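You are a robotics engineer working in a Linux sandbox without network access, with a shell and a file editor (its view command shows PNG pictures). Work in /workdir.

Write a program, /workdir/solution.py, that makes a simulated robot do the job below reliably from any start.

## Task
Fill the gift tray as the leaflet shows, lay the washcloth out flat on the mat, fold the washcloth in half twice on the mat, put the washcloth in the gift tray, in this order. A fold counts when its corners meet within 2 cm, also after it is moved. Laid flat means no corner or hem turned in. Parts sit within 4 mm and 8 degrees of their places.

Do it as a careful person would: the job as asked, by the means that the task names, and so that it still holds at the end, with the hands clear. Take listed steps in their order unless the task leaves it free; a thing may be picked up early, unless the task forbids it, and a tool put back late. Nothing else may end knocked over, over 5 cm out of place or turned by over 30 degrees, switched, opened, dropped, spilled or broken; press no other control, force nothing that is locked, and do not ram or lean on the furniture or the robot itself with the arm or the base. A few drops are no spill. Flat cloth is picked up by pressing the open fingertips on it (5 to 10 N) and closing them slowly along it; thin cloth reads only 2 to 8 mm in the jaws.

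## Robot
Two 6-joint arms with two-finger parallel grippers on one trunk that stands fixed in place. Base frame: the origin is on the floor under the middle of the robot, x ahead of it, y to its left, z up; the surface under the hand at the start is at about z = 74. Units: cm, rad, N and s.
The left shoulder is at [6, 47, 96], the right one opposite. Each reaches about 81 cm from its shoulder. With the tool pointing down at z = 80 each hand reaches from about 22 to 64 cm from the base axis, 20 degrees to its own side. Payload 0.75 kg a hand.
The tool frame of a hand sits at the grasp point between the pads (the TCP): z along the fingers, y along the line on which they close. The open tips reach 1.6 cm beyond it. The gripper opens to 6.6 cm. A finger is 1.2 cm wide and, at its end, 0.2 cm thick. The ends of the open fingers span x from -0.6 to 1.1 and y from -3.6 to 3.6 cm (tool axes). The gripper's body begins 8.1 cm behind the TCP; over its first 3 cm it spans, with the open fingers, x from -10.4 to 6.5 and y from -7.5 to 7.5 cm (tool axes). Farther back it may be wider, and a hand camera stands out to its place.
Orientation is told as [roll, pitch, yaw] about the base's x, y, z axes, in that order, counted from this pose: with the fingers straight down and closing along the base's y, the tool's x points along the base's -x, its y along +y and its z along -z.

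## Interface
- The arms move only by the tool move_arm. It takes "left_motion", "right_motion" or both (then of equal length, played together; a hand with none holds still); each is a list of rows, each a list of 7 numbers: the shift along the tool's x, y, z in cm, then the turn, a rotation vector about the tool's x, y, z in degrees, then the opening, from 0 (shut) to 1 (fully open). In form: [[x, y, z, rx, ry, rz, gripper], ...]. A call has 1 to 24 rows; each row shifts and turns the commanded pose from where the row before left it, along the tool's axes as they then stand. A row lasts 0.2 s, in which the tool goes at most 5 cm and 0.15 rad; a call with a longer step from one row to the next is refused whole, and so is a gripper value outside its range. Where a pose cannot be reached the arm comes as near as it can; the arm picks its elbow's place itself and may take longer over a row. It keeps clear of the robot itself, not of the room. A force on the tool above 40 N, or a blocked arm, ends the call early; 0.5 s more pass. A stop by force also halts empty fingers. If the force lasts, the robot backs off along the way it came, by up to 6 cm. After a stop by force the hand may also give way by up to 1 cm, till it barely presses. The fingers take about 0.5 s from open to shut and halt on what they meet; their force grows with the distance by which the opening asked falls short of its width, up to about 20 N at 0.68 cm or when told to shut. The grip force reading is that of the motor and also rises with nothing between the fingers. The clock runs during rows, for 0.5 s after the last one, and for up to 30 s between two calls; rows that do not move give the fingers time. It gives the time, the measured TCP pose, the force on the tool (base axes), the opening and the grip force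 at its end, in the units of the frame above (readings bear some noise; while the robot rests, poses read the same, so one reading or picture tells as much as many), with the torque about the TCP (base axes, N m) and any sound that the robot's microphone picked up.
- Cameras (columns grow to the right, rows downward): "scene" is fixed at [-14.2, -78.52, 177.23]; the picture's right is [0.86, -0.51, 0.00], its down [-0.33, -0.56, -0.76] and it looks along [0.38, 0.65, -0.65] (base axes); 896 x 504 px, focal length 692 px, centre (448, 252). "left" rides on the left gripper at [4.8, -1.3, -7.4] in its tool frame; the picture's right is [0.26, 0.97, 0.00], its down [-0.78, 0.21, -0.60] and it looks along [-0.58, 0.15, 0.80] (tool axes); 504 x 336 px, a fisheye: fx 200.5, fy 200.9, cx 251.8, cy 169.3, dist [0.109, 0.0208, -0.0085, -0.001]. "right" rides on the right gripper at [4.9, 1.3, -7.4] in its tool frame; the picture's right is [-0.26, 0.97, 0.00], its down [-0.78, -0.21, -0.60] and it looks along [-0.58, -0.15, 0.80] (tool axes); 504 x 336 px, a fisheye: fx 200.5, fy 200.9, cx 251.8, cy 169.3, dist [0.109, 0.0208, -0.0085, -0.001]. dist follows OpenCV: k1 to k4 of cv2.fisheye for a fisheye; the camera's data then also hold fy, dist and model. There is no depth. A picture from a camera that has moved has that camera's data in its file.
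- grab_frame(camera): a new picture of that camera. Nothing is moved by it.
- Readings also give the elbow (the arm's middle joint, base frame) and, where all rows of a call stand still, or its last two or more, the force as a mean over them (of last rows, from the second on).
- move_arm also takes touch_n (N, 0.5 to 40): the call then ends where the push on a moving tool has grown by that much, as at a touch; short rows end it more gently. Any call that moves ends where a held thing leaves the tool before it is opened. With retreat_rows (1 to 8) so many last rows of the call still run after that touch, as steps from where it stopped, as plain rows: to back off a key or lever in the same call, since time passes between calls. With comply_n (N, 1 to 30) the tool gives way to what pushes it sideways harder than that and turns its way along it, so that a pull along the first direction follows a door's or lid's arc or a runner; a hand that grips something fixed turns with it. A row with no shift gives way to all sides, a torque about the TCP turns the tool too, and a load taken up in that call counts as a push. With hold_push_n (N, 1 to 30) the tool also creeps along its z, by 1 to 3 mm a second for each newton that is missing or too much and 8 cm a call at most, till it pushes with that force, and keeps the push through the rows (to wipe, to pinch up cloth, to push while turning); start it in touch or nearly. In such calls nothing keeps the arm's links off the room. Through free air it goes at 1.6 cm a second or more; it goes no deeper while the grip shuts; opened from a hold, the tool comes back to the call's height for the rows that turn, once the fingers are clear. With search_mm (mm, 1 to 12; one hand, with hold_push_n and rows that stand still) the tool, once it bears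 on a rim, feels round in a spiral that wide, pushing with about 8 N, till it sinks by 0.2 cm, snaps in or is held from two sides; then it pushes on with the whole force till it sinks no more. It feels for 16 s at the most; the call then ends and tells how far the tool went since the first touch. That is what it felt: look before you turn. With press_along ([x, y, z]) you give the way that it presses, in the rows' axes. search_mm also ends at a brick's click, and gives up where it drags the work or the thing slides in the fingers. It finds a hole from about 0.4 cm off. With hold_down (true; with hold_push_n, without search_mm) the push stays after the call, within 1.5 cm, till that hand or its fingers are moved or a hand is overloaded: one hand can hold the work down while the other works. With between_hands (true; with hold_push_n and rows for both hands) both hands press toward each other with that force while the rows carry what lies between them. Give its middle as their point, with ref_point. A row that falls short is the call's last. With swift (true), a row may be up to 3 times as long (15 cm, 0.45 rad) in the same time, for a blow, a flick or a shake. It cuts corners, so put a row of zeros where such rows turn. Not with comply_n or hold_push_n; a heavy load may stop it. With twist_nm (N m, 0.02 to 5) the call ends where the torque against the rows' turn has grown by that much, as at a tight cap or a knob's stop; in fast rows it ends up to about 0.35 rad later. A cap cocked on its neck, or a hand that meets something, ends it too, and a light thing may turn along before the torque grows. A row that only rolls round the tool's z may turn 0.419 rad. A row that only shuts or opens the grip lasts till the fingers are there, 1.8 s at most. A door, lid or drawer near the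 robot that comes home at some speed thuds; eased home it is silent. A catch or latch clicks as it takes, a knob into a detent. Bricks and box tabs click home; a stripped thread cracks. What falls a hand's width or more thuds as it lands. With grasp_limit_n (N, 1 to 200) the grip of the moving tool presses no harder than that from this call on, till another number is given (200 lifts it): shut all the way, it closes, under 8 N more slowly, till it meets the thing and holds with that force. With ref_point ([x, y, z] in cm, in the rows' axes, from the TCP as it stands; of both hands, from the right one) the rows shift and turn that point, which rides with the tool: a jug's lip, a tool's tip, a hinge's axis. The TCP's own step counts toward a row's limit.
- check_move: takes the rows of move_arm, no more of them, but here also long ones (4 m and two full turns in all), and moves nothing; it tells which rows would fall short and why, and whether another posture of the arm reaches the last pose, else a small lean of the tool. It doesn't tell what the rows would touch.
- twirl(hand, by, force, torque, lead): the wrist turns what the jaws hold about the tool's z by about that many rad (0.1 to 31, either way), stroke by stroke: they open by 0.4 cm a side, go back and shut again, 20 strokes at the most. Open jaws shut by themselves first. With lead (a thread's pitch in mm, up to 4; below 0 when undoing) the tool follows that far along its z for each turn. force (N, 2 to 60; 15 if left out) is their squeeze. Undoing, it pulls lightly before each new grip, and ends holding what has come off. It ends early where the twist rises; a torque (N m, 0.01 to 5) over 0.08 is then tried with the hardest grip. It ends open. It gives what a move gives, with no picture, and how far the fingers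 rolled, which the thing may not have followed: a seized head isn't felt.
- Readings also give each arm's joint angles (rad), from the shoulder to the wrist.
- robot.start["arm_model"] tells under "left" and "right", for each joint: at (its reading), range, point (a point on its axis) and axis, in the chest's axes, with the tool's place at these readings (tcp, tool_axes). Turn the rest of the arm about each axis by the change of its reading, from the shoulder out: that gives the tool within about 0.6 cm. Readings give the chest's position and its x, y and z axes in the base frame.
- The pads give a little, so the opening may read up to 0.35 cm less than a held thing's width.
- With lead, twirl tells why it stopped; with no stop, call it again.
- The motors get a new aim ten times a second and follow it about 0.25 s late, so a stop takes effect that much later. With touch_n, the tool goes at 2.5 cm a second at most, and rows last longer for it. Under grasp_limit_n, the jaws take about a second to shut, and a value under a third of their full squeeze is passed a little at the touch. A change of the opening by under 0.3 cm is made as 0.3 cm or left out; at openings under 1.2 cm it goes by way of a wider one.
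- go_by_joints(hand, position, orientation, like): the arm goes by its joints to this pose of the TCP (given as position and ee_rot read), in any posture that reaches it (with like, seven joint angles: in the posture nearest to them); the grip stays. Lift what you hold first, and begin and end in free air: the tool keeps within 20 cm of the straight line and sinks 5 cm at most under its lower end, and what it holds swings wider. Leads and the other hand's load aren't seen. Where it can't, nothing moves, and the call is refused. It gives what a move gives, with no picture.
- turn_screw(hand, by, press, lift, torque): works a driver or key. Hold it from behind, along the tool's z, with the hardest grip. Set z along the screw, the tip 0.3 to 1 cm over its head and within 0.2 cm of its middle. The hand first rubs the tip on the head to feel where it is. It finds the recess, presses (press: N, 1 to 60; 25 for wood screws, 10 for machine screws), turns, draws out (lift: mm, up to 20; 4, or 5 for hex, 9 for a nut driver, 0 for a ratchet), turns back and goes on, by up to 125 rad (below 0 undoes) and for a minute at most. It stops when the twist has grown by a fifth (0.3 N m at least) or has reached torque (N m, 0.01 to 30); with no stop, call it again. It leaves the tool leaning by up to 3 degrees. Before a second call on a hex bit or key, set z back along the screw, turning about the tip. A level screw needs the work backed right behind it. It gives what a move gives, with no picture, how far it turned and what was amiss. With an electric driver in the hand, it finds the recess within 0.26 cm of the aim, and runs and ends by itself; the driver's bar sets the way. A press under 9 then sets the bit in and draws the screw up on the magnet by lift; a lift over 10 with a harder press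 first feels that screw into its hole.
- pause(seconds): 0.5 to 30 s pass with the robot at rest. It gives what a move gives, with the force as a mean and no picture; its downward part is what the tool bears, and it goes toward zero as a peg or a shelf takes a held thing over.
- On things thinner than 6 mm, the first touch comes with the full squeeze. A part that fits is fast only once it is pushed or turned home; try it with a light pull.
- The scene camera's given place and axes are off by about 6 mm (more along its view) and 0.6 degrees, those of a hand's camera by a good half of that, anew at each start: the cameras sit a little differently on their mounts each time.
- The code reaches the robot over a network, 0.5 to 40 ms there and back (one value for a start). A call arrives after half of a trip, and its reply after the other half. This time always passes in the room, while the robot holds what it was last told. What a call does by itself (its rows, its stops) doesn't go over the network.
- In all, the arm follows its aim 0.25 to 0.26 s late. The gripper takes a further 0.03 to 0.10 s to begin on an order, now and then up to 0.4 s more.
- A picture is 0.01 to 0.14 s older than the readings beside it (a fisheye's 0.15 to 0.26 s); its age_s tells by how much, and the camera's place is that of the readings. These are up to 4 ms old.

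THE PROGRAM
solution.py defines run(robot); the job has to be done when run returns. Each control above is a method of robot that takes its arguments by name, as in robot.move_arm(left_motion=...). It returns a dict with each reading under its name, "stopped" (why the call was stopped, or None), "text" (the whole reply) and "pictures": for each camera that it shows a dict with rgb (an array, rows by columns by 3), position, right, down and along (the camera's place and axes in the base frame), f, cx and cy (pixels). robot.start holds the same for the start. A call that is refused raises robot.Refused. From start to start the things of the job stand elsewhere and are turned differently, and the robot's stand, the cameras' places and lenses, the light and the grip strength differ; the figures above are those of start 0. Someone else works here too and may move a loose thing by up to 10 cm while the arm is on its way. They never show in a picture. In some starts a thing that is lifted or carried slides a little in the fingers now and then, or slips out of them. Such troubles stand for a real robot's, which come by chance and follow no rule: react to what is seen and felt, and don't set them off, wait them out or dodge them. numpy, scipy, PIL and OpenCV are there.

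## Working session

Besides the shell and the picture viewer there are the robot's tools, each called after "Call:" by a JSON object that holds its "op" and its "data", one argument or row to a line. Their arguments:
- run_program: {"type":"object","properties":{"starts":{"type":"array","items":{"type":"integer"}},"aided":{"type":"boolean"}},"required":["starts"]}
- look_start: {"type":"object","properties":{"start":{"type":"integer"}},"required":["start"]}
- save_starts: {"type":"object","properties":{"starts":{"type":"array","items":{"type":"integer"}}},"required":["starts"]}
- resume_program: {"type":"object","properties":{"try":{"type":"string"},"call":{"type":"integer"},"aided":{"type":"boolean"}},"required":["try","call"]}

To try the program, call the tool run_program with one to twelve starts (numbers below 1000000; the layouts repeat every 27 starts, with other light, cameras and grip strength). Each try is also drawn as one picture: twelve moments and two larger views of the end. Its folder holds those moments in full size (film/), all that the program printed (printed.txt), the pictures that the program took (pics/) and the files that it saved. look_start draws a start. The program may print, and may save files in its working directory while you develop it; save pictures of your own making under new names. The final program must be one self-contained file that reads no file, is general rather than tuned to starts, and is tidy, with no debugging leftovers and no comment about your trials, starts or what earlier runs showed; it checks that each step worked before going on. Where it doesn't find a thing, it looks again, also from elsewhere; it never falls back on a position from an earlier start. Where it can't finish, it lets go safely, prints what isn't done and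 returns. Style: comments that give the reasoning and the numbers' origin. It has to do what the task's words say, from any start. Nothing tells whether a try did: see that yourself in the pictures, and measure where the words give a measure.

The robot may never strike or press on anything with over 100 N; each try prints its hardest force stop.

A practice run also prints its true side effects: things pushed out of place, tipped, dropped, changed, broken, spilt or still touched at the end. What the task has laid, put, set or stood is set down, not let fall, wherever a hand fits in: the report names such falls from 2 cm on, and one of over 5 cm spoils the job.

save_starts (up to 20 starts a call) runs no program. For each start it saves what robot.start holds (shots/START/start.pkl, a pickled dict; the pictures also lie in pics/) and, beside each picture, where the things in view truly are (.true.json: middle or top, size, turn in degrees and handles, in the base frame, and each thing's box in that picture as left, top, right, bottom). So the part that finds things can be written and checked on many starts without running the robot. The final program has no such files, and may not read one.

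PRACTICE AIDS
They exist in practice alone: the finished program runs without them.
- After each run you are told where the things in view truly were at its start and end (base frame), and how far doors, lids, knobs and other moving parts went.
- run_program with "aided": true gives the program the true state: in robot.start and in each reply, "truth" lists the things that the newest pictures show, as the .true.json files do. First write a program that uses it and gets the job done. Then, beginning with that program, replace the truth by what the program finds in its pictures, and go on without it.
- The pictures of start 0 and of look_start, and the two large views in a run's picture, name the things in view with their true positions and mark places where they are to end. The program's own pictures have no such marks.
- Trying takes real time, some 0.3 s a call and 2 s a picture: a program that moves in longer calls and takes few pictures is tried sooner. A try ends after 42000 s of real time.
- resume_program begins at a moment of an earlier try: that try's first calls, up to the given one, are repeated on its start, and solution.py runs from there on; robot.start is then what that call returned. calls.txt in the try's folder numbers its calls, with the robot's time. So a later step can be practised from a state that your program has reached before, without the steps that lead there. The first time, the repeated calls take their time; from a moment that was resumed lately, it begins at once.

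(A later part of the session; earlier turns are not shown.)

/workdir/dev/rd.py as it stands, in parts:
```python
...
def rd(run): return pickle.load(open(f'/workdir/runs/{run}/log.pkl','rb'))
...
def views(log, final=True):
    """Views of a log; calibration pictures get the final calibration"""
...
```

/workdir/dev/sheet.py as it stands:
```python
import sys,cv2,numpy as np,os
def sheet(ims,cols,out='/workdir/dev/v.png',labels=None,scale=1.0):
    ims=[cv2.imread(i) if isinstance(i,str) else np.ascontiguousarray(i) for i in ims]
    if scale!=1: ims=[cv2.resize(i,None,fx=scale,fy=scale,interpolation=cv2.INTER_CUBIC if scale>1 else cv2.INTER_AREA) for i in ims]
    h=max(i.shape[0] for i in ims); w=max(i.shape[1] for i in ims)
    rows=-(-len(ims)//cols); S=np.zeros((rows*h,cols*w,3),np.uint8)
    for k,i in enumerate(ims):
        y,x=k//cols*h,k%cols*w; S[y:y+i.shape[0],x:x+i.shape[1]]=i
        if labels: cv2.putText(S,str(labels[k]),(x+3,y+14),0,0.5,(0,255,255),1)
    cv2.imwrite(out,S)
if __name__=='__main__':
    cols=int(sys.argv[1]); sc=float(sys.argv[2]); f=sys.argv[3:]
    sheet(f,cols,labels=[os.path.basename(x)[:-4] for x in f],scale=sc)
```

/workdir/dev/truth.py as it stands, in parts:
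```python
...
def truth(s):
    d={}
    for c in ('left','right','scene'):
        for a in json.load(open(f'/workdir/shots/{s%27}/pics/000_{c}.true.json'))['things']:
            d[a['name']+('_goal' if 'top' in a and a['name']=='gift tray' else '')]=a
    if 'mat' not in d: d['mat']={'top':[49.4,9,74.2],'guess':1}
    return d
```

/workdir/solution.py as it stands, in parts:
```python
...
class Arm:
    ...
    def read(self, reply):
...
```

View /workdir/dev/v.png

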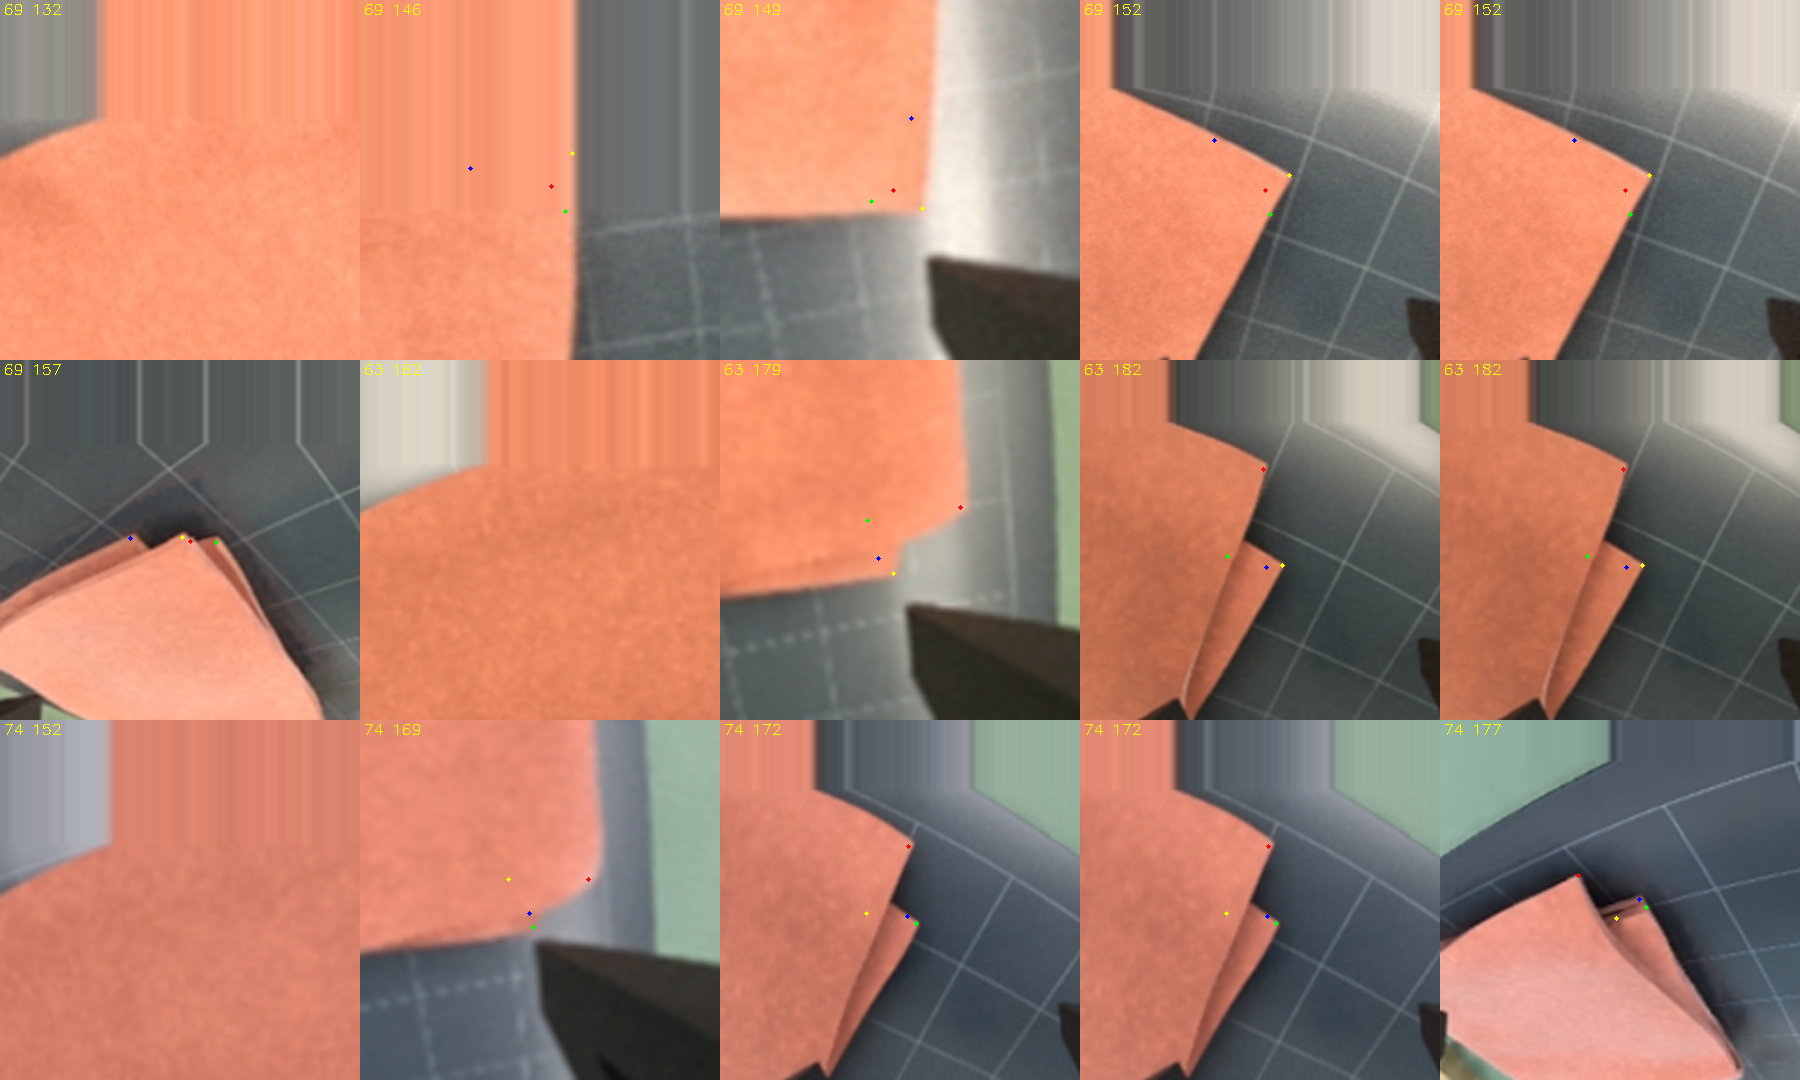

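```bash
cd /workdir; cat runs/016_start46/printed.txt runs/015_start29/printed.txt | cut -c1-300 | head; tail -45 runs/016_start46/solution.py | cut -c1-260; cat dev/xc.py | cut -c1-220; cat dev/build.sh; python3 - <<'E'
exec(open('/workdir/dev/rd.py').read())
log=rd('017_start169'); V=views(log)
print([v for v in V if v.n<=149][-1].truth['washcloth'])
E
sed -n '125,132p' runs/017_start169/calls.txt | cut -c1-200
```

```text
1798474683.7845812 1798474692.4176872
1798474592.5365343 1798474602.4634926
import time
def run(robot):
    t=time.time(); robot.pause(seconds=3); print(t, time.time())
# ---- shared aided helpers ----
LAYOUT = {(37.8,-21.3):0,(40.0,-38.2):1,(42.8,-43.3):2,(38.8,-28.6):3,(55.7,-30.6):4,(45.0,-24.3):5,(36.4,-34.5):6,(44.0,-43.5):7,(47.2,-35.2):8,(44.5,-37.8):9,(44.6,-36.6):10,(34.9,-35.0):11,(55.2,-41.1):12,(52.0,-37.7)
def layout():
    c = LOG.truth['gift tray']['centre'][:2]
    return LAYOUT[min(LAYOUT, key=lambda k: norm(np.array(k) - c))]
def near(yaw, to, period=180): return to + wrap(yaw - to, period)
def viewing(arm, point, distance, yaw, tilt=0.0, ahead=8.0):
    point = np.array(point, float)
    for t in range(int(tilt), 80, 3):
        M = arm.hand(point, yaw, t)
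        d = M[:3, :3] @ np.array([-np.sin(np.radians(ahead)), 0, np.cos(np.radians(ahead))])
        M[:3, 3] = point - distance * d - M[:3, :3] @ arm.mount()[:3, 3]
        if arm.solve(M) is not None: return M
    raise Trouble('no view')
def start_aided(robot):
    global G, MAT
    b = Body(robot); MAT, views = calibrate(b)
    LOG.note('cal', mat=MAT, errors={a.name: a.errors for a in b.arms}, mounts={a.name: a.mounts for a in b.arms})
    G = MAT @ inv(upright(*LOG.truth['mat']['top'], 0))
    return b
def scene(b, tag, show=True):
    if b.moved: b.pause()
    b.robot.grab_frame(camera='scene'); w = LOG.truth['washcloth']; LOG.note('scene', name=tag)
    C = apply(G, w['own_corners'])
    if show: say(tag, (C - MAT[:3, 3]).round(1).tolist(), w['lies_open'])
    return C
TN={'tray':'gift tray','insert':'wooden insert','candle':'lavender candle','bottle':'bath salts bottle','lip balm':'lip balm','soap':'honey soap','card':'gift card','card rest':'card rest'}
def tpose(name):
    a = LOG.truth[TN[name]]; return G @ upright(*a['centre'], a['yaw']) @ pose((0, 0, -a['size'][2] / 2))
def audit(p, tag):
    o = []
    for t in p.known():
        if TN[t.name] in LOG.truth:
            e = to_six(inv(tpose(t.name)) @ t.pose); o.append(f'{t.name[:6]} {e[0]:.2f},{e[1]:.2f},{e[2]:.2f},{np.degrees(e[5]):.0f}d')
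    say('audit', tag, ' | '.join(o))
_refit = Bench.refit
def refit(self, thing, view, *a):
    ok = _refit(self, thing, view, *a)
    if TN[thing.name] in LOG.truth and LOG.truth[TN[thing.name]].get('tilt', 0) < 3:
        e = to_six(inv(tpose(thing.name)) @ thing.pose); say('   vs truth', e[:3], round(np.degrees(e[5]), 1))
    return ok
Bench.refit = refit
#!/bin/bash
cd /workdir; cat src/[a-y]_*.py dev/log.py dev/xc.py "$@" > solution.py; python3 -c "import ast;ast.parse(open('solution.py').read())" && python3 -m pyflakes solution.py 2>/dev/null | head
{'name': 'washcloth', 'centre': [37.3, -24.6, 75.4], 'corners': [[43.2, -32.6, 76.7], [45.8, -18.3, 76.9], [31.3, -15.6, 75.9], [28.8, -31.1, 75.3]], 'top_z': 77.4, 'own_corners': [[32.1, -16.2, 75.1], [32.9, -15.8, 74.7], [31.0, -18.5, 74.5], [31.3, -15.6, 75.9]], 'lies_open': 0.27}
125 180.8 s move_arm
126 181.8 s pause
127 181.8 s grab_frame
128 181.8 s grab_frame
129 184.6 s move_arm
130 187.7 s move_arm
131 188.8 s pause
132 188.8 s grab_frame
```

```bash
cd /workdir; cat src/a_core.py
```

```text
import copy
import itertools

import cv2
import numpy as np
from scipy.ndimage import gaussian_filter1d, minimum_filter1d
from scipy.optimize import least_squares
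from scipy.spatial.distance import cdist

TABLE = 74.0      # height of the table top; all heights are calibrated to it
TIP = 1.6         # the fingertips reach this far beyond the TCP
TIPS = np.array([0.4, 0.0, TIP])   # the middle between their ends, in the tool frame
FULL_OPEN = 6.6   # widest opening of the jaws
UP = np.array([0.0, 0.0, 1.0])
DOWN_AXES = np.diag([-1.0, 1.0, -1.0])   # tool axes at roll = pitch = yaw = 0


class Trouble(Exception):
    """A step did not work; the text says which."""


class Lost(Trouble):
    """A move, a grasp or a placing failed in a way that is worth another try."""


# ---------------------------------------------------------------------------
# Poses (4 x 4 matrices, cm; angles named yaw or tilt are in degrees)
# ---------------------------------------------------------------------------

def rot(vector):
    return cv2.Rodrigues(np.array(vector, float))[0]


def rotvec(R):
    axis = np.array([R[2, 1] - R[1, 2], R[0, 2] - R[2, 0], R[1, 0] - R[0, 1]]) / 2
    sin, cos = np.linalg.norm(axis), (np.trace(R) - 1) / 2
    if cos < -0.9:
        return cv2.Rodrigues(np.ascontiguousarray(R))[0].ravel()
    return axis * (np.arctan2(sin, cos) / sin if sin > 1e-12 else 1.0)


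def pose(position=(0, 0, 0), R=None):
    M = np.eye(4)
    M[:3, 3] = position
    if R is not None:
        M[:3, :3] = R
    return M


def spin(yaw):
    return rot(UP * np.radians(yaw))


def upright(x, y, z, yaw):
    return pose((x, y, z), spin(yaw))


def yaw_of(M):
    return bearing(M[:2, 0])


def bearing(v):
    return np.degrees(np.arctan2(v[1], v[0]))


def heading(yaw):
    return spin(yaw)[:, 0]


def wrap(angle, period=360.0):
    return (angle + period / 2) % period - period / 2


def unit(v):
    return v / np.maximum(np.linalg.norm(v, axis=-1, keepdims=True), 1e-9)


def norm(v):
    return np.linalg.norm(v, axis=-1)


def inv(M):
    return pose(-M[:3, :3].T @ M[:3, 3], M[:3, :3].T)


def apply(M, points):
    return np.asarray(points, float) @ M[:3, :3].T + M[:3, 3]


def from_six(v):
    return pose(v[:3], rot(v[3:]))


def to_six(M):
    return np.r_[M[:3, 3], rotvec(M[:3, :3])]


def shifted(M, by):
    return pose(M[:3, 3] + by, M[:3, :3])


def raised(M, height):
    return shifted(M, UP * height)


def orthonormal(R):
    u, _, vt = np.linalg.svd(R)
    return u @ vt


def camera_pose(picture):
    axes = np.c_[picture["right"], picture["down"], picture["along"]]
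    return pose(picture["position"], orthonormal(axes))


# ---------------------------------------------------------------------------
# Arms
# ---------------------------------------------------------------------------

JOINTS = [0, 1, 3, 4, 5, 6]   # the third of the seven readings is a dummy
HAND_LENGTH = 20.0            # wrist centre to TCP, from the arm model
WRIST_REACH = 59.3            # upper arm 30.6 + forearm 30, less a bend of the elbow
ELBOW_LIMIT = 2.47            # the arm silently stays short of bends over about 2.53 rad
# Friction and gravity leave each joint this far from its aim (rad) after a move
# up (1) or down (-1) its range. They are first values; each arm refines them.
JOINT_LAG = {1: (-0.006, 0.002, 0.0, -0.005, -0.004, -0.008), -1: (0.006, 0.022, 0.02, 0.005, 0.006, 0.008)}
# The robot keeps these corners of the hand (fingers, rail, camera, back; tool
# axes) off its base plate. They and the limits come from check_move's answers.
HAND_CORNERS = np.array([[x, side * y, z] for side in (1, -1) for x, y, z in (
    (1.5, 3.6, 1.6), (2.2, 4.9, -1.0), (-1.6, 4.9, -1.0), (3.3, 7.4, -4.2), (-3.4, 7.4, -4.2), (6.6, 1.5, -6.4),
    (-9.8, 2.0, -9.5))])
PLATE_FRONT, PLATE_TOP = 18.7, 84.5


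class Arm:
    """Kinematics and state of one arm.

    The readings come from the motors and are off by constant joint offsets.
    `nominal` maps joints to the pose that the robot reports and is commanded
    in; `true` maps them to where the hand really is, once calibrated.
    """

    def __init__(self, name, start):
        model = start["arm_model"][name]
        chest = np.array(start["chest position"])
        self.name = name
        self.side = 1 if name == "left" else -1
        self.rest = np.array(model["at"])[JOINTS]
        self.range = np.array(model["range"])[JOINTS]
        self.points = np.array(model["point"])[JOINTS] + chest
        self.axes = unit(np.array(model["axis"])[JOINTS])
        self.home = pose(model["tcp"] + chest, orthonormal(np.array(model["tool_axes"]).T))
        self.shoulder = self.points[1]
        self.errors = np.zeros(18)   # joint offsets, camera mount, arm base
        self.lag = {way: np.array(lag) for way, lag in JOINT_LAG.items()}
        self.opening, self.view = 1.0, None
        self.read(start)
        self.lose_aim()
        self.mounts = [to_six(inv(self.nominal(self.q)) @ camera_pose(start["pictures"][name]))]

    def read(self, reply):
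        roll, pitch, yaw = reply[self.name + "_ee_rot"]
        R = rot([0, 0, yaw]) @ rot([0, pitch, 0]) @ rot([roll, 0, 0]) @ DOWN_AXES
        # The pose is told to 0.1 mm, the joints only to 1 mrad: refine them.
        joints = np.array(reply[self.name + "_joint angles"])[JOINTS]
        self.q = self.invert(pose(reply[self.name + "_position"], R), joints)
        self.force = np.array(reply[self.name + "_contact_force"])
        self.width = reply[self.name + "_gripper_width"]
        self.squeeze = reply[self.name + "_gripper_force"]

    def chain(self, q):
        """Tool pose and its Jacobian by the product of the joints' turns."""
        M, axes, points = np.eye(4), [], []
        for axis, point, angle in zip(self.axes, self.points, q - self.rest):
            axes.append(M[:3, :3] @ axis)
            points.append(apply(M, point))
            R = rot(axis * angle)
            M = M @ pose(point - R @ point, R)
        M = M @ self.home
        return M, np.vstack([np.cross(axes, M[:3, 3] - np.array(points)).T, np.array(axes).T])

    def nominal(self, q):
        return self.chain(q)[0]

    def invert(self, target, q):
        """Damped Newton steps from q to the joints of a nominal pose."""
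        scale = np.r_[1, 1, 1, [HAND_LENGTH] * 3]
        for _ in range(40):
            M, J = self.chain(q)
            miss = scale * np.r_[target[:3, 3] - M[:3, 3], rotvec(target[:3, :3] @ M[:3, :3].T)]
            if np.abs(miss).max() < 1e-3:
                break
            J = J * scale[:, None]
            step = np.linalg.solve(J.T @ J + 0.05 * np.eye(6), J.T @ miss)
            q = q + step / max(1.0, np.abs(step).max() / 0.4)
        return q

    def base(self, errors):
        return pose(self.shoulder) @ from_six(errors[12:]) @ pose(-self.shoulder)

    def true(self, q, errors=None):
        errors = self.errors if errors is None else errors
        return self.base(errors) @ self.nominal(q + errors[:6])

    def mount(self, errors=None):
        """True pose of the camera in the tool frame."""
        errors = self.errors if errors is None else errors
        return from_six(errors[6:12]) @ self.told_mount()

    def told_mount(self):
        return from_six(np.mean(self.mounts, axis=0))

    @property
    def tool(self):
        return self.true(self.q)

    pose = tool

    def solve(self, target, reach=WRIST_REACH):
        """Joints (elbow up, wrist unflipped) for a true pose, or None."""
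        target = inv(self.base(self.errors)) @ target
        wrist = target[:3, 3] - HAND_LENGTH * target[:3, 2] - self.shoulder
        if norm(wrist) > reach:
            return None
        azimuth = np.radians(bearing(wrist))
        q = np.array([azimuth * self.axes[0, 2], 0.3, 1.4, 0.0, 1.2, 0.0])
        sideways = self.nominal(q)[:3, :2].T @ target[:3, 0]
        q[5] = np.arctan2(sideways[1], sideways[0]) * np.sign(self.axes[5] @ self.home[:3, 2])
        q = self.invert(target, q)
        if norm(to_six(inv(self.nominal(q)) @ target)) > 0.02:
            return None
        q = q - self.errors[:6]
        q[5] = wrap(q[5], 2 * np.pi)
        inside = (q > self.range[:, 0] + 0.05) & (q < self.range[:, 1] - 0.05)
        # A nearly straight wrist would make the forearm spin: keep it bent.
        return q if inside.all() and q[4] > 0.15 and abs(q[3]) < 1.4 else None

    def meets_plate(self, M):
        x, y, z = apply(M, HAND_CORNERS).T
        # The arms' own feet stand on the plate and are taller.
        wall = np.where(np.abs(np.abs(y) - abs(self.shoulder[1])) < 12, PLATE_TOP + 6, PLATE_TOP)
        return ((x < PLATE_FRONT) & (z < wall)).any()

    def can(self, *poses):
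        """Whether the arm reaches all these poses with some room to spare."""
        for M in poses:
            q = None if self.meets_plate(M) else self.solve(M, WRIST_REACH - 0.5)
            if q is None or q[2] > ELBOW_LIMIT:
                return False
        return True

    def azimuth(self, point):
        return bearing(np.asarray(point)[:2] - self.shoulder[:2])

    def hand(self, point, yaw, tilt=0.0, lean=None, held=(0, 0, 0)):
        """Tool pose with its point `held` at a place: fingers down and the camera
        looking along yaw, then tilted so that the fingers point toward the
        direction lean (away from the shoulder, if none is given)."""
        lean = self.azimuth(point) if lean is None else lean
        R = rot(np.radians(tilt) * heading(lean - 90)) @ spin(yaw) @ DOWN_AXES
        return pose(np.array(point) - R @ held, R)

    def leaning(self, M, held=(0, 0, 0)):
        """A pose, tilted about a point of the tool as far as the arm needs to reach it."""
        point = apply(M, held)
        for tilt in np.radians(np.arange(0, 70, 2)):
            R = rot(tilt * heading(self.azimuth(point) - 90)) @ M[:3, :3]
            if norm(point - R @ held - HAND_LENGTH * R[:, 2] - self.shoulder) < WRIST_REACH - 1.5:
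                break
        return pose(point - R @ held, R)

    def reaching(self, point, yaw, tilt=0.0, held=(0, 0, 0)):
        return self.leaning(self.hand(point, yaw, tilt, None, held), held)

    def viewing(self, point, distance, yaw, tilt=0.0, ahead=8.0):
        """A pose from which the camera sees a point so many degrees ahead of the
        fingers' direction. The fingers leave -8 to 18 degrees free."""
        for more in range(int(tilt), 75, 3):
            M = self.hand(point, yaw, more)
            sight = rot([0, -np.radians(ahead), 0])[:, 2]
            M[:3, 3] = point - M[:3, :3] @ (distance * sight + self.mount()[:3, 3])
            if self.can(M):
                return M
        return None

    def lose_aim(self):
        """Rows count from the robot's aim, which is unknown at first and after a
        stop or a push. The next long free move shows it again."""
        self.aim, self.lost_aim = self.q - (self.lag[1] + self.lag[-1]) / 2, True

    def aim_for(self, q, q_from):
        """The aim that friction turns into the joints q, coming from q_from."""
        ways = [q - q_from > 0.002, q - q_from < -0.002]
        return q - np.select(ways, [self.lag[1], self.lag[-1]], self.q - self.aim)

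    def learn(self, turned):
        """After a free move, joints that slid show their lag, or else the aim."""
        slid = np.abs(turned) > 0.03
        surplus = (self.q - self.aim - np.where(turned > 0, self.lag[1], self.lag[-1])) * slid
        if self.lost_aim or np.abs(surplus).max() > 0.04:
            self.aim, self.lost_aim = self.aim + surplus, slid.sum() < 5
        else:
            for way in self.lag:
                self.lag[way] += 0.25 * surplus * (np.sign(turned) == way)


def eased(count):
    """Shares of a path after each of so many rows, slower at both ends."""
    middle = np.arange(count) + 0.5
    steps = np.minimum(1.0, np.minimum(middle, count - middle) / 1.5)
    return np.cumsum(steps) / steps.sum()


class Body:
    """Both arms: motion, grip and pictures."""

    def __init__(self, robot):
        self.robot = robot
        self.left, self.right = self.arms = [Arm(name, robot.start) for name in ("left", "right")]
        self.moved = False
        self.table_colour = {}

    def call(self, control, **arguments):
        try:
            reply = getattr(self.robot, control)(**arguments)
        except self.robot.Refused as refusal:
            raise Trouble(f"{control} was refused: {refusal}") from None
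        for arm in self.arms:
            arm.read(reply)
        self.moved = control != "pause"
        return reply

    def pause(self, seconds=0.5):
        self.call("pause", seconds=seconds)

    @staticmethod
    def line(arm, start, end, count):
        """Rows for a straight way of the TCP. The orientation follows the
        joints, so that the wrist turns the way that its range allows."""
        first, last = arm.nominal(start), arm.nominal(end)
        rows, before = [], first
        for share in eased(count):
            M = arm.nominal(start + share * (end - start))
            M[:3, 3] = first[:3, 3] + share * (last[:3, 3] - first[:3, 3])
            rows.append(to_six(inv(before) @ M))
            before = M
        return np.array(rows)

    def play(self, aims, speed=20.0, openings=None, **options):
        """Runs the arms together through their lists of aims; False if stopped."""
        rows = {arm: [] for arm in aims}
        for leg in range(len(next(iter(aims.values())))):
            for count in itertools.count(1):
                lines = [self.line(arm, ([arm.aim] + way)[leg], way[leg], count) for arm, way in aims.items()]
                steps = np.vstack(lines)
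                # A row lasts 0.2 s and may turn by 0.15 rad.
                if norm(steps[:, :3]).max() <= speed * 0.2 and norm(steps[:, 3:]).max() <= 0.145:
                    break
            for arm, steps in zip(aims, lines):
                rows[arm].extend(steps)
        for arm, way in aims.items():
            if openings and arm in openings:
                arm.opening = float(np.clip(openings[arm] / FULL_OPEN, 0, 1))
            rows[arm] = [[*map(float, row[:3]), *map(float, np.degrees(row[3:])), arm.opening]
                         for row in rows[arm]]
            arm.aim = way[-1]
        for first in range(0, len(rows[arm]), 24):
            motions = {arm.name + "_motion": rows[arm][first:first + 24] for arm in aims}
            reply = self.call("move_arm", **motions, **options)
            if reply["stopped"] or "out of reach" in reply["text"]:
                for arm in aims:
                    arm.lose_aim()
                return False
        return True

    def move_both(self, paths, speed=20.0, openings=None, free=True, **options):
        """Moves hands through lists of true poses; False if stopped on the way.
        `free` says that nothing but a light load acts on the hands at the end."""
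        aims, last_start = {}, {}
        for arm, path in paths.items():
            joints = [arm.solve(M, WRIST_REACH + 0.7) for M in path]
            if any(q is None for q in joints):
                raise Lost(f"the {arm.name} hand cannot reach {path[-1][:3, 3].round()}")
            aims[arm] = [arm.aim_for(q, before) for q, before in zip(joints, [arm.q] + joints)]
            last_start[arm] = ([arm.q] + joints)[-2]
        arrived = self.play(aims, speed, openings, **options)
        if arrived and free:
            for arm in paths:
                arm.learn(arm.q - last_start[arm])
        return arrived

    def move(self, arm, *path, speed=20.0, opening=None, **options):
        return self.move_both({arm: path}, speed, None if opening is None else {arm: opening}, **options)

    def creep(self, arm, target, point=(0, 0, 0), within=0.12, tries=3):
        """Corrects a pose in free air till a point of the tool is where the target
        has it. Every move scatters by about 1 mm, so less is a matter of luck."""
        def miss():
            return norm((apply(arm.tool, point) - apply(target, point)) * (1, 1, 0.5))

        for _ in range(tries):
            if miss() < within:
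                break
            self.move(arm, target, speed=5.0)
        return miss()

    def push(self, arm, force, rows, opening=None, **options):
        """Presses straight down with a force for so many rows; then, if an
        opening is given, the jaws go to it while the push lasts."""
        motion = [[0.0] * 6 + [arm.opening]] * rows
        if opening is not None:
            arm.opening = opening / FULL_OPEN
            motion += [[0.0] * 6 + [arm.opening]] * 2
        reply = self.call("move_arm", **{arm.name + "_motion": motion}, hold_push_n=force,
                          press_along=(-arm.tool[2, :3]).tolist(), **options)
        arm.lose_aim()
        return reply

    def grip(self, arms, opening, limit=200):
        """Sets the jaws of one or two hands; the second row lets them settle."""
        arms = arms if isinstance(arms, (list, tuple)) else [arms]
        for arm in arms:
            arm.opening = float(np.clip(opening / FULL_OPEN, 0, 1))
        motions = {arm.name + "_motion": [[0.0] * 6 + [arm.opening]] * 2 for arm in arms}
        self.call("move_arm", **motions, grasp_limit_n=limit)

    def look(self, arm):
        """A picture from a hand, with the calibrated pose of its camera."""
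        if self.moved:
            self.pause()   # pictures are 0.26 s old, and the arm trails by as much
        picture = self.robot.grab_frame(camera=arm.name)["pictures"][arm.name]
        told = camera_pose(picture)
        if len(arm.mounts) < 6:
            arm.mounts.append(to_six(inv(arm.nominal(arm.q)) @ told))
        arm.q = arm.invert(told @ inv(arm.told_mount()), arm.q)
        view = View(picture, arm.tool @ arm.mount(), arm)
        if arm.name not in self.table_colour:
            self.table_colour[arm.name] = view.find_table_colour()
        view.balance(self.table_colour[arm.name])
        arm.view = view
        return view
```

```bash
cd /workdir; cat src/e_bench.py
```

```text
# ---------------------------------------------------------------------------
# Looking for things, moving among them, taking them and setting them down
# ---------------------------------------------------------------------------

def hand_solids(width, margin):
    """Fingers and body of a hand; the camera stands out at the body's front."""
    return finger_solids(width, margin) + [
        box_solid((-10.4 - margin, -7.5 - margin, -25), (6.5 + margin, 7.5 + margin, -8.1 + margin)),
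        box_solid((2, -3.5, -12), (7.0 + margin, 3.5, -6.5 + margin))]


def inside(points, solids):
    return np.any([(points @ solid[:, :3].T <= solid[:, 3]).all(-1) for solid in solids], axis=0)


def backed(M, distance):
    return M @ pose((0, 0, -distance))


class Grip:
    """A way to hold a thing: a point between the fingertips in its frame, the
    direction (yaw) in which the jaws close, what they then read and how far they open
    before, a tilt about the line of closing, and how far the tips reach past the point."""

    def __init__(self, point, closing, width, opening, tilt=0.0, bite=0.0):
        R = rot(np.radians(tilt) * heading(closing)) @ spin(closing - 90) @ DOWN_AXES
        self.tool = pose(point - R @ (TIPS - UP * bite), R)
        self.width, self.opening, self.cost = width, opening, 0.0


# For each shape, best first: the height of the fingertips above its foot, the
# direction of closing, its width there and the opening. In its place the insert
# stands 1.1 cm above the rim, and the gifts have neighbours along x, but for the
# soap, which has the card along y. The tips end 1.3 cm or more above the insert.
GRIPS = {INSERT: [(2.1, 90, 5.8, 6.6)], REST: [(0.9, 90, 3.2, 5.0)],
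         CARD: [(3.4, 90, 0.25, 3.0), (4.6, 0, 6.0, 6.6)], SOAP: [(2.9, 0, 6.0, 6.6), (2.9, 90, 2.2, 4.2)],
         CANDLE: [(2.9, 90, 4.2, 6.2)], BOTTLE: [(3.3, 90, 3.2, 5.2)], BALM: [(3.6, 90, 1.7, 3.8)]}


def grips(shape, places):
    """The grips with level jaws and fingers from above at all of a thing's places,
    the most upright first. Past 50 degrees the hand's body would touch the table."""
    found = []
    for rank, (height, closing, width, opening) in enumerate(GRIPS[shape]):
        # On a thing that lies, the tips reach past its middle as far as the table allows.
        room = apply(places[0], UP * height)[2] - apply(places[0], shape.points)[:, 2].min()
        for flip, tilt in itertools.product((0, 180), range(-90, 91, 5)):
            lean = lean_of(places[0] @ Grip(UP * height, closing + flip, width, opening, tilt).tool)
            bite = min(0.9, room - 0.15 - np.sin(np.radians(lean))) * (lean_of(places[0]) > 45)
            grip = Grip(UP * height, closing + flip, width, opening, tilt, max(0.0, bite))
            tools = [place @ grip.tool for place in places]
            grip.cost = max(map(lean_of, tools)) / 10 + 10 * rank
            if all(M[2, 2] < 0 and lean_of(M) <= 51 and abs(M[2, 1]) < 0.4 for M in tools):
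                found.append(grip)
    return sorted(found, key=lambda grip: grip.cost)


# The arm strays by 2 to 3 mm even on a short way, and the seats leave 1.5 to 2 mm
# in all. So a part comes in tilted and short of its seat: its low side dips in,
# meets the far wall and draws the light tray along, till the high side drops in too.
# The slopes along x and y (degrees) are about two thirds of those that would jam.
ENTRY_SLOPES = {INSERT: (3, 4.5), CARD: (6, 12), SOAP: (7, 7), CANDLE: (10, 10), BOTTLE: (13, 13), BALM: (18, 18)}
ENTRY_SHORT, ENTRY_PAST = 0.28, 0.2


class Entry:
    """A sweep of a part over its seat in a level direction, in the axes of the seat's rim."""

    def __init__(self, shape, way):
        self.way = np.sign(way) if shape.period else unit(way)
        self.slope = np.radians(ENTRY_SLOPES[shape]) * self.way[:2]
        self.start = -ENTRY_SHORT * self.way
        dips = np.abs(self.slope) * shape.size[:2] / 2
        # A block goes across first, so that its long sides guide it while it goes along.
        self.legs = [self.way * (0, 1, 0), self.way * (1, 0, 0)] if shape.period else [self.way]
        # The height of the foot's middle when it lands, and of its high side above that.
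        self.landing, self.dip = (dips[0] - dips[1], dips[0]) if shape.period else (0.0, norm(dips))

    def at(self, place, z, shares=(1, 1)):
        return pose(place * (1, 1, 0) + UP * z, rot(np.cross(UP, np.r_[self.slope * shares, 0])))


# The share of a thing's edge points that a true fit has at least, where it is not 0.45.
LEAST_SHARE = {TRAY: 0.3, CARD: 0.3, INSERT: 0.55}


class Bench(Body):
    """The robot with what it knows of its table."""

    def __init__(self, robot):
        super().__init__(robot)
        self.things = {shape: Thing(shape) for shape in (TRAY, INSERT, REST, CARD, SOAP, CANDLE, BOTTLE, BALM)}
        self.mat = None
        self.cloth_points = np.zeros((0, 3))

    def known(self, *but):
        return [thing for thing in self.things.values() if thing.offset is not None and thing not in but]

    def load(self, arm):
        return [thing for thing in self.known() if thing.rides_on(arm)]

    def floor(self, point):
        on_mat = np.abs(apply(inv(self.mat), point)[:2]).max() < MAT_HALF
        return MAT_TOP if on_mat else TABLE

    def other(self, arm):
        return self.right if arm is self.left else self.left

    def nearest(self, point):
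        return self.left if point[1] > 0 else self.right

    # ---- moving

    def obstacles(self, *but):
        return np.vstack([np.zeros((0, 3))] + [thing.points for thing in self.known(*but)])

    @staticmethod
    def clashes(M, solids, points):
        """Whether solids in the tool frame would hold any of the points at the pose M."""
        return inside(apply(inv(M), points[norm(points - M[:3, 3]) < 22]), solids).any()

    def solids(self, arm, width, margin):
        """The hand and a box round each thing that it carries, in the tool frame."""
        solids = hand_solids(width, margin)
        for thing in self.load(arm):
            to_thing = inv(thing.pose) @ arm.tool
            box = box_solid(thing.shape.low - margin, thing.shape.high + margin)
            solids.append(np.c_[box[:, :3] @ to_thing[:3, :3], box[:, 3] - box[:, :3] @ to_thing[:3, 3]])
        return solids

    def move(self, arm, *path, **options):
        arrived = super().move(arm, *path, **options)
        self.check_hold(arm)
        return arrived

    def travel(self, arm, goal, opening=None, speed=25.0):
        """Goes up, across and down to a pose. A load goes no higher than it takes to
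        clear the things on the way: what slips from a low hand does not fall far."""
        self.make_way(self.other(arm), goal)
        load, start = self.load(arm), arm.tool
        solids = self.solids(arm, max(arm.width, opening or 0), 0.8)
        points = np.vstack([self.obstacles(*load), self.cloth_points])
        lowest = min(start[2, 3], goal[2, 3]) if load else TABLE + 12
        for z in lowest + np.arange(0, 24):
            ends = [M if z <= M[2, 3] else arm.leaning(raised(M, z - M[2, 3])) for M in (start, goal)]
            joints = [arm.solve(M, WRIST_REACH + 0.7) for M in ends]
            if any(q is None for q in joints):
                continue
            way = [pose(ends[0][:3, 3] + share * (ends[1] - ends[0])[:3, 3],
                        arm.true(joints[0] + share * (joints[1] - joints[0]))[:3, :3])
                   for share in np.linspace(0, 1, 24)[1:-1]]
            # Under way the arm sags by up to 1.5 cm more than where it comes to rest.
            sags = [min(1.5, *(norm((M - end)[:2, 3]) / 3 for end in ends)) for M in way]
            if not any(self.clashes(raised(M, -sag), solids, points) or arm.meets_plate(M) for M, sag in zip(way, sags)):
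                break
        path = [M for M, plain in zip(ends, (start, goal)) if M is not plain] + [goal]
        if not self.move(arm, *path, speed=speed, opening=opening):
            raise Lost(f"the {arm.name} hand was stopped on its way")

    def parking(self, arm):
        return arm.reaching((30, arm.side * 38, 102), -arm.side * 50, 10)

    def rise(self, arm):
        """Lifts a low hand straight up, clear of all that stands on the table."""
        above = arm.leaning(raised(arm.tool, TABLE + 13 - arm.tool[2, 3]))
        if arm.tool[2, 3] < TABLE + 11.5 and arm.can(above):
            self.move(arm, above)

    def make_way(self, arm, goal):
        """Parks an empty hand if it is within 32 cm of where the other one is going."""
        near = arm.side * (arm.tool[1, 3] - goal[1, 3]) < 32
        if near and not self.load(arm) and norm(arm.tool[:3, 3] - self.parking(arm)[:3, 3]) > 3:
            self.rise(arm)
            self.move(arm, self.parking(arm), speed=25)

    # ---- looking

    def area(self):
        """The table within reach; it ends 70 cm either side of the mat."""
        middle = self.mat[1, 3]
        return (19, max(-72, middle - 66)), (68, min(60, middle + 66))

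    def survey(self, turn=0.0):
        """Pictures of the whole table from three distances a side. A loaded hand stays."""
        arms = [arm for arm in self.arms if not self.load(arm)]
        views = [self.look(arm) for arm in self.arms if arm not in arms]
        for arm in arms:
            self.rise(arm)
        for x, z, tilt in ((26, 103, 0), (37, 104, 4), (45, 102, 16)):
            paths = {arm: [arm.reaching((x, arm.side * (31 - turn / 3), z), -arm.side * turn, tilt)] for arm in arms}
            self.move_both(paths, 25, {arm: FULL_OPEN for arm in arms})
            views += [self.look(arm) for arm in arms]
        return views

    def views_of(self, arm, point, distance):
        """Pictures of a place from two sides, for depth."""
        views = []
        for turn, ahead in ((-35, 0), (35, 14)):
            M = arm.viewing(point, distance, arm.azimuth(point) + turn, 0, ahead)
            if M is not None:
                aside = shifted(M, heading(arm.azimuth(point) + 90) * turn * distance / 130)
                self.travel(arm, aside if arm.can(aside) else M, FULL_OPEN)
                views.append(self.look(arm))
        return views

    def spot(self, thing, views, area):
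        """Searches pictures for a thing; True if it is there."""
        floors = [TABLE + 0.25]
        insert = self.things[INSERT]
        if thing.shape in POCKETS and insert.carrier is self.things[TRAY]:
            floors += [insert.pose[2, 3] + INSERT_TOP - depth for depth in (0, POCKET_DEPTH)]
        if thing.shape is CARD:
            floors.append(TABLE + 0.9)   # in its rest
        riders = [other for other in self.known() if other.rides_on(thing)]
        last, seat = None if thing.offset is None else thing.pose, None
        host = self.things[TRAY] if thing is insert else insert
        if thing.shape in SEATS and last is not None and host.rides_on(self.things[TRAY]) | (thing is insert):
            seat = host.pose @ SEATS[thing.shape]
            seat = seat if norm((seat - last)[:2, 3]) < 3 else None
        M = search(thing.shape, views, self.known(thing, *riders), area, floors, last, seat)
        if M is None:
            return False
        if thing.offset is not None and thing.shape.period < 360 and M[2, 2] > 0.9:
            # Of the turns that look alike, the one nearest to the last known is meant.
            change = yaw_of(thing.pose) - yaw_of(M)
            M = M @ upright(0, 0, 0, change - (wrap(change, 180) if thing.shape.period else 0))
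        support = self.support(thing, M)
        if lean_of(M) > 60:   # the pictures tell the height of a lying thing less well than its floor does
            floor = support.pose[2, 3] + TRAY_FLOOR if support else self.floor(M[:3, 3])
            M = raised(M, max(0.0, floor - apply(M, thing.shape.points)[:, 2].min()))
        thing.settle(M, support)
        if thing.shape is TRAY and insert.seated:
            any(self.refit(insert, view) for view in views)
        return True

    def support(self, thing, M):
        """The thing that another one stands in, if any."""
        for shape in (INSERT, REST, TRAY) if thing.shape in POCKETS else (TRAY,) if thing.shape is INSERT else ():
            host = self.things[shape]
            if host.offset is not None and (np.abs(apply(inv(host.pose), M[:3, 3])[:2]) < shape.size[:2] / 2).all():
                return host
        return None

    def find(self, thing, places=()):
        """Looks for a thing round its last place, or closely at other likely places,
        and then over the whole table, twice."""
        low, high = self.area()
        spots = [] if thing.offset is None else [(thing.middle, 30), (thing.middle, 19)]
        for place, distance in spots + [(place, 19) for place in places]:
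            place = np.r_[place[:2], TABLE + 2]
            arm = self.nearest(place)
            if self.load(arm):   # the other hand looks across, from well away
                arm, distance = self.other(arm), distance + 22
            views = self.views_of(arm, place, distance)
            if views and self.spot(thing, views, (np.maximum(place[:2] - 16, low), np.minimum(place[:2] + 16, high))):
                return
        for turn in (0, 60):
            if self.spot(thing, self.survey(turn), (low, high)):
                return
        raise Trouble(f"the {thing.name} was not found")

    def refit(self, thing, view, swivels=()):
        """Corrects a thing's pose by a close picture; False if it is not about there.
        A held thing is also tried as if it had swivelled in the jaws by so many degrees."""
        if thing.shape is CARD and isinstance(thing.carrier, Thing):
            thing = thing.carrier   # seen from above, a standing card is a mere line
        held = isinstance(thing.carrier, Arm)
        spread, axes = (HELD, view.tool) if held else (RESTING, None)
        reaches = (5.0, 11.0, 25.0)
        if thing.shape is TRAY:
            # From close by its pale, parallel edges are mistaken for one another, and
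            # the pictures that found it are better. This one only confirms them.
            spread, reaches = np.array(RESTING) / 25, (3.5,)
        fits = []
        while len(fits) < len(reaches) and not any(fit[1] > 0.75 for fit in fits):
            fits.append(fit_shape(thing.shape, thing.pose, [view], self.known(thing), reaches[len(fits)], spread, axes))
        M, share, count = max(fits, key=lambda fit: fit[1])
        for swivel in swivels:
            guess = view.tool @ pose(R=rot([0, np.radians(swivel), 0])) @ thing.offset
            fit = fit_shape(thing.shape, guess, [view], self.known(thing), 14.0, spread, axes)
            if fit[1] > share + 0.08:
                M, share, count = fit
        say("refit", thing.name, "held" * held, to_six(inv(thing.pose) @ M) * [1, 1, 1, 57, 57, 57], round(share, 2), count)
        if share < LEAST_SHARE.get(thing.shape, 0.45) or count < 20:
            return False
        if thing.shape is INSERT and thing.seated:
            # The insert is a close fit in the tray and far easier to see, so it places both.
            tray = M @ inv(BAY)
            thing.carrier.settle(upright(*tray[:2, 3], M[2, 3] - TRAY_FLOOR, yaw_of(tray)), None)
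        else:
            thing.settle(M, thing.carrier)
        return True

    # ---- taking and setting down

    def riders(self, thing):
        return [other for other in self.known() if other.rides_on(thing)]

    def top(self, thing):
        return max(other.points[:, 2].max() for other in [thing] + self.riders(thing))

    def best_grip(self, arm, thing, *places):
        """The cheapest grip that suits all the places, or None. Leaning costs, and so
        does a wrist near the end of its roll, which leaves no room to correct."""
        points, best = self.obstacles(thing, *self.riders(thing)), None
        for grip in grips(thing.shape, places):
            tools = [place @ grip.tool for place in places]
            if best and grip.cost >= best.cost:
                break
            if not all(arm.can(M, backed(M, 4)) for M in tools):
                continue
            if any(self.clashes(M, hand_solids(grip.opening if M is tools[0] else grip.width + 0.8, 0.1), points)
                   for M in tools):
                continue
            roll = max(abs(arm.solve(M)[5]) for M in tools)
            grip.cost += roll / 10 + 10 * max(0.0, roll - 2.7)
            if not best or grip.cost < best.cost:
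                best = grip
        return best

    def check_hold(self, arm):
        """Raises Lost if the thing in a hand has slipped out: the jaws have closed."""
        for thing in self.load(arm):
            if thing.carrier is arm and arm.width < 0.5 * thing.held_width:
                thing.settle(thing.pose, None)
                raise Lost(f"the {thing.name} slipped out of the {arm.name} hand")

    def close_on(self, arm, thing, grip, limit=200):
        """Brings the jaws round a thing and shuts them. Returns the tool's target."""
        depth = self.top(thing) - apply(thing.pose @ grip.tool, TIPS)[2]
        self.travel(arm, arm.leaning(backed(thing.pose @ grip.tool, depth + 2.5)), grip.opening)
        # The last look comes as late as it can, for the thing may have been moved.
        if not self.refit(thing, self.look(arm)):
            raise Lost(f"the {thing.name} is no longer where it was")
        target = thing.pose @ grip.tool
        self.move(arm, backed(target, depth + 0.7), speed=10)
        self.creep(arm, backed(target, depth + 0.5), TIPS, 0.15, 2)
        self.move(arm, target, speed=3, free=False, touch_n=20)
        say("take", thing.name, apply(inv(target), apply(arm.tool, TIPS)) - TIPS, arm.force)
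        if (inv(target) @ arm.tool)[2, 3] > -0.6:
            self.grip(arm, 0, limit)
            say("width", arm.width, arm.squeeze)
            # The pads give by up to 0.35 cm.
            if max(grip.width - 0.5, grip.width / 3) < arm.width < grip.width + 0.25:
                return target
            self.grip(arm, grip.opening)
        self.move(arm, backed(target, depth + 2.0), speed=10)
        raise Lost(f"the {arm.name} hand missed the {thing.name}")

    def take(self, arm, thing, goal):
        """Grips a thing so that it can be set down at the goal, and lifts it clear."""
        grip = self.best_grip(arm, thing, thing.pose, goal)
        if grip is None:
            raise Lost(f"the {arm.name} hand has no grip on the {thing.name}")
        target = self.close_on(arm, thing, grip)
        # A thing that stands in a seat must leave it straight up.
        lift = 2.4 if thing.carrier in (self.things[REST], self.things[INSERT]) else 1.5
        # Closing centres the thing between the pads, and squares it to them.
        slide = (inv(arm.tool) @ target)[:3, 3] * (1, 0, 1)
        thing.settle(arm.tool @ pose(slide) @ inv(grip.tool), arm)
        thing.held_width = arm.width
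        self.move(arm, raised(target, lift), speed=8)

    def let_go(self, arm, thing, carrier):
        """Opens the jaws by no more than neighbours allow, and backs off."""
        thing.settle(thing.pose, carrier)
        self.grip(arm, min(arm.width + 1.4, FULL_OPEN))
        self.move(arm, arm.leaning(backed(arm.tool, self.top(thing) - apply(arm.tool, TIPS)[2] + 2.5)), speed=12)

    def hover(self, arm, thing, goal):
        """Carries a thing to a pose and sees how it now sits in the jaws."""
        self.travel(arm, goal @ inv(thing.offset), speed=18)
        view = self.look(arm)
        self.check_hold(arm)
        self.refit(thing, view)
        return view

    def set_down(self, arm, thing, goal):
        self.hover(arm, thing, raised(goal, 1.5))
        self.move(arm, raised(goal, -0.25) @ inv(thing.offset), speed=6, free=False)
        say("set down", thing.name, to_six(inv(goal) @ thing.pose), arm.force)
        self.let_go(arm, thing, None)
        thing.settle(shifted(goal, (thing.pose - goal)[:3, 3] * (1, 1, 0)), None)

    def lookout(self, arm, thing, host, mouth):
        """A place near a seat's mouth from where the held thing leaves edges of the
        host in view, both lengthwise and across. Near and low places are preferred."""
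        solids, points = self.solids(arm, arm.width, 0.6), self.obstacles(thing)
        stand_in, choices = Thing(thing.shape), [(0.0, (0, 0, 7))]
        for offset in itertools.product((0, -5, 5), (4, -4, 10), (2.5, 7)):
            stand_in.settle(mouth @ pose(offset), None)
            M = stand_in.pose @ inv(thing.offset)
            if arm.can(M) and not self.clashes(M, solids, points):
                edges = visible_edges(host.shape, host.pose, arm.view.moved_to(M), self.known(host, thing) + [stand_in])
                shown = min(45, *np.abs(edges[:, 3:5]).sum(0))
                choices.append((shown - norm(offset) / 2 - 2 * offset[2], offset))
        return mouth @ pose(max(choices)[1])

    def entries(self, arm, thing, host, mouth):
        """The sweeps that the arm can make without touching the parts nearby. It
        strays most along its reach, so those that go that way come first."""
        inward = host.pose[:3, :3].T @ heading(arm.azimuth(mouth[:3, 3]) + 180) * (1, 1, 0)
        solids, points, found = hand_solids(arm.width, 0.15), self.obstacles(thing), []
        for turn in (0, 180, 90, 270):
            way = spin(turn) @ inward
            if thing.shape is INSERT:
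                way[1] = 1.0   # toward the end wall, not the small stops
            entry = Entry(thing.shape, way)
            tools = [mouth @ M @ inv(thing.offset) for M in (entry.at(entry.start, 1.0), entry.at(0.4 * entry.way, -0.5))]
            if arm.can(*tools) and not any(self.clashes(M, solids, points) for M in tools):
                found.append(entry)
        return found

    def sweep(self, arm, thing, mouth, entry, depth):
        """Works a held part into its seat; True if it went all the way down."""
        def go(place, z, shares, speed=1.5):
            self.move(arm, mouth @ entry.at(place, z, shares) @ inv(thing.offset), speed=speed, free=False)
            say("sweep", np.r_[place[:2], z], to_six(inv(mouth) @ thing.pose) * [1, 1, 1, 57, 57, 57], arm.force)
            return (inv(mouth) @ thing.pose)[:3, 3]

        above = mouth @ entry.at(entry.start, entry.dip + 0.5) @ inv(thing.offset)
        self.travel(arm, raised(above, 0.7), speed=12)
        self.move(arm, above, speed=4)
        self.creep(arm, above, thing.offset[:3, 3], 0.15, 2)
        say("way", entry.way)
        # The arm gives by 1 cm to 8 N, and a part that hangs by one end swivels in the jaws
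        # from 5 N on. So the aim lies only 3 mm below the part, and runs ahead of it
        # till friction is overcome.
        aim, shares = entry.start, (1, 1)
        foot = go(aim, entry.landing - 0.3, shares, 2)
        rim = max(0.0, foot[2] - entry.landing)
        for leg in entry.legs:
            if leg is not entry.legs[0]:
                foot = go(aim + 0.2 * entry.legs[0], rim - entry.landing - 0.25, shares)
                aim, shares = foot + 0.1 * entry.legs[0], (1, 0)
            for lead in (0.3, 0.7, 1.1):
                aim = aim + leg * (ENTRY_PAST + lead - aim @ leg)
                foot = go(aim, max(foot[2] - 0.25, -0.7), shares)
                if foot @ leg > ENTRY_PAST - 0.05:
                    break
        # It keeps pushing on, tilted, till the high side is well below the rim.
        for z in (0.55, 0.85):
            aim = aim + 0.25 * entry.way
            foot = go(aim, rim - entry.dip - z, shares)
            if foot[2] < rim - entry.dip - 0.25:
                foot = go(foot, min(foot[2] - 0.3, -1.1), (0, 0), 2)
                return go(foot, -depth - 0.4, (0, 0), 3)[2] < rim + 0.45 - depth
        return False

    def fit_in(self, arm, thing, host, seat, depth, tries):
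        """Puts a held thing into its seat (a pose in the host), so deep below a rim.
        False if it would not go in; it is then still held."""
        def mouth():
            return host.pose @ raised(seat, depth)

        for attempt in range(tries):
            view = self.hover(arm, thing, self.lookout(arm, thing, host, mouth()))
            if not self.refit(host, view):
                self.find(self.things[TRAY])
                self.refit(host, self.hover(arm, thing, self.lookout(arm, thing, host, mouth())))
            entries = self.entries(arm, thing, host, mouth())
            if not entries:
                break
            if self.sweep(arm, thing, mouth(), entries[attempt % len(entries)], depth):
                # The tray has come along: the seat is where the part is.
                tray = self.things[TRAY]
                tray.settle(shifted(tray.pose, (thing.pose - host.pose @ seat)[:3, 3] * (1, 1, 0)), None)
                self.let_go(arm, thing, host)
                thing.settle(host.pose @ seat, host)
                return True
            # It may have swivelled, so it comes out with room to spare and is looked at.
            height = mouth()[2, 3] + 1.0 + thing.shape.size[0] / 10 - thing.pose[2, 3]
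            self.move(arm, arm.leaning(raised(arm.tool, height)), speed=6)
            self.refit(thing, self.look(arm), (-10, 10, -20, 20, -30, 30))
        return False

    def persist(self, thing, step, tries=5):
        """Runs a step on a thing; after a failed grasp it finds the thing and starts over."""
        for _ in range(tries):
            try:
                return step()
            except Lost as reason:
                say("LOST", reason)
                # It may have been moved along with what it stands in.
                tray, rest = self.things[TRAY], self.things[REST]
                if thing.rides_on(tray):
                    self.find(tray)
                sought = rest if thing.rides_on(rest) else thing
                if not isinstance(sought.carrier, Arm):
                    self.find(sought)
        raise Trouble(f"the {thing.name} could not be handled")
```

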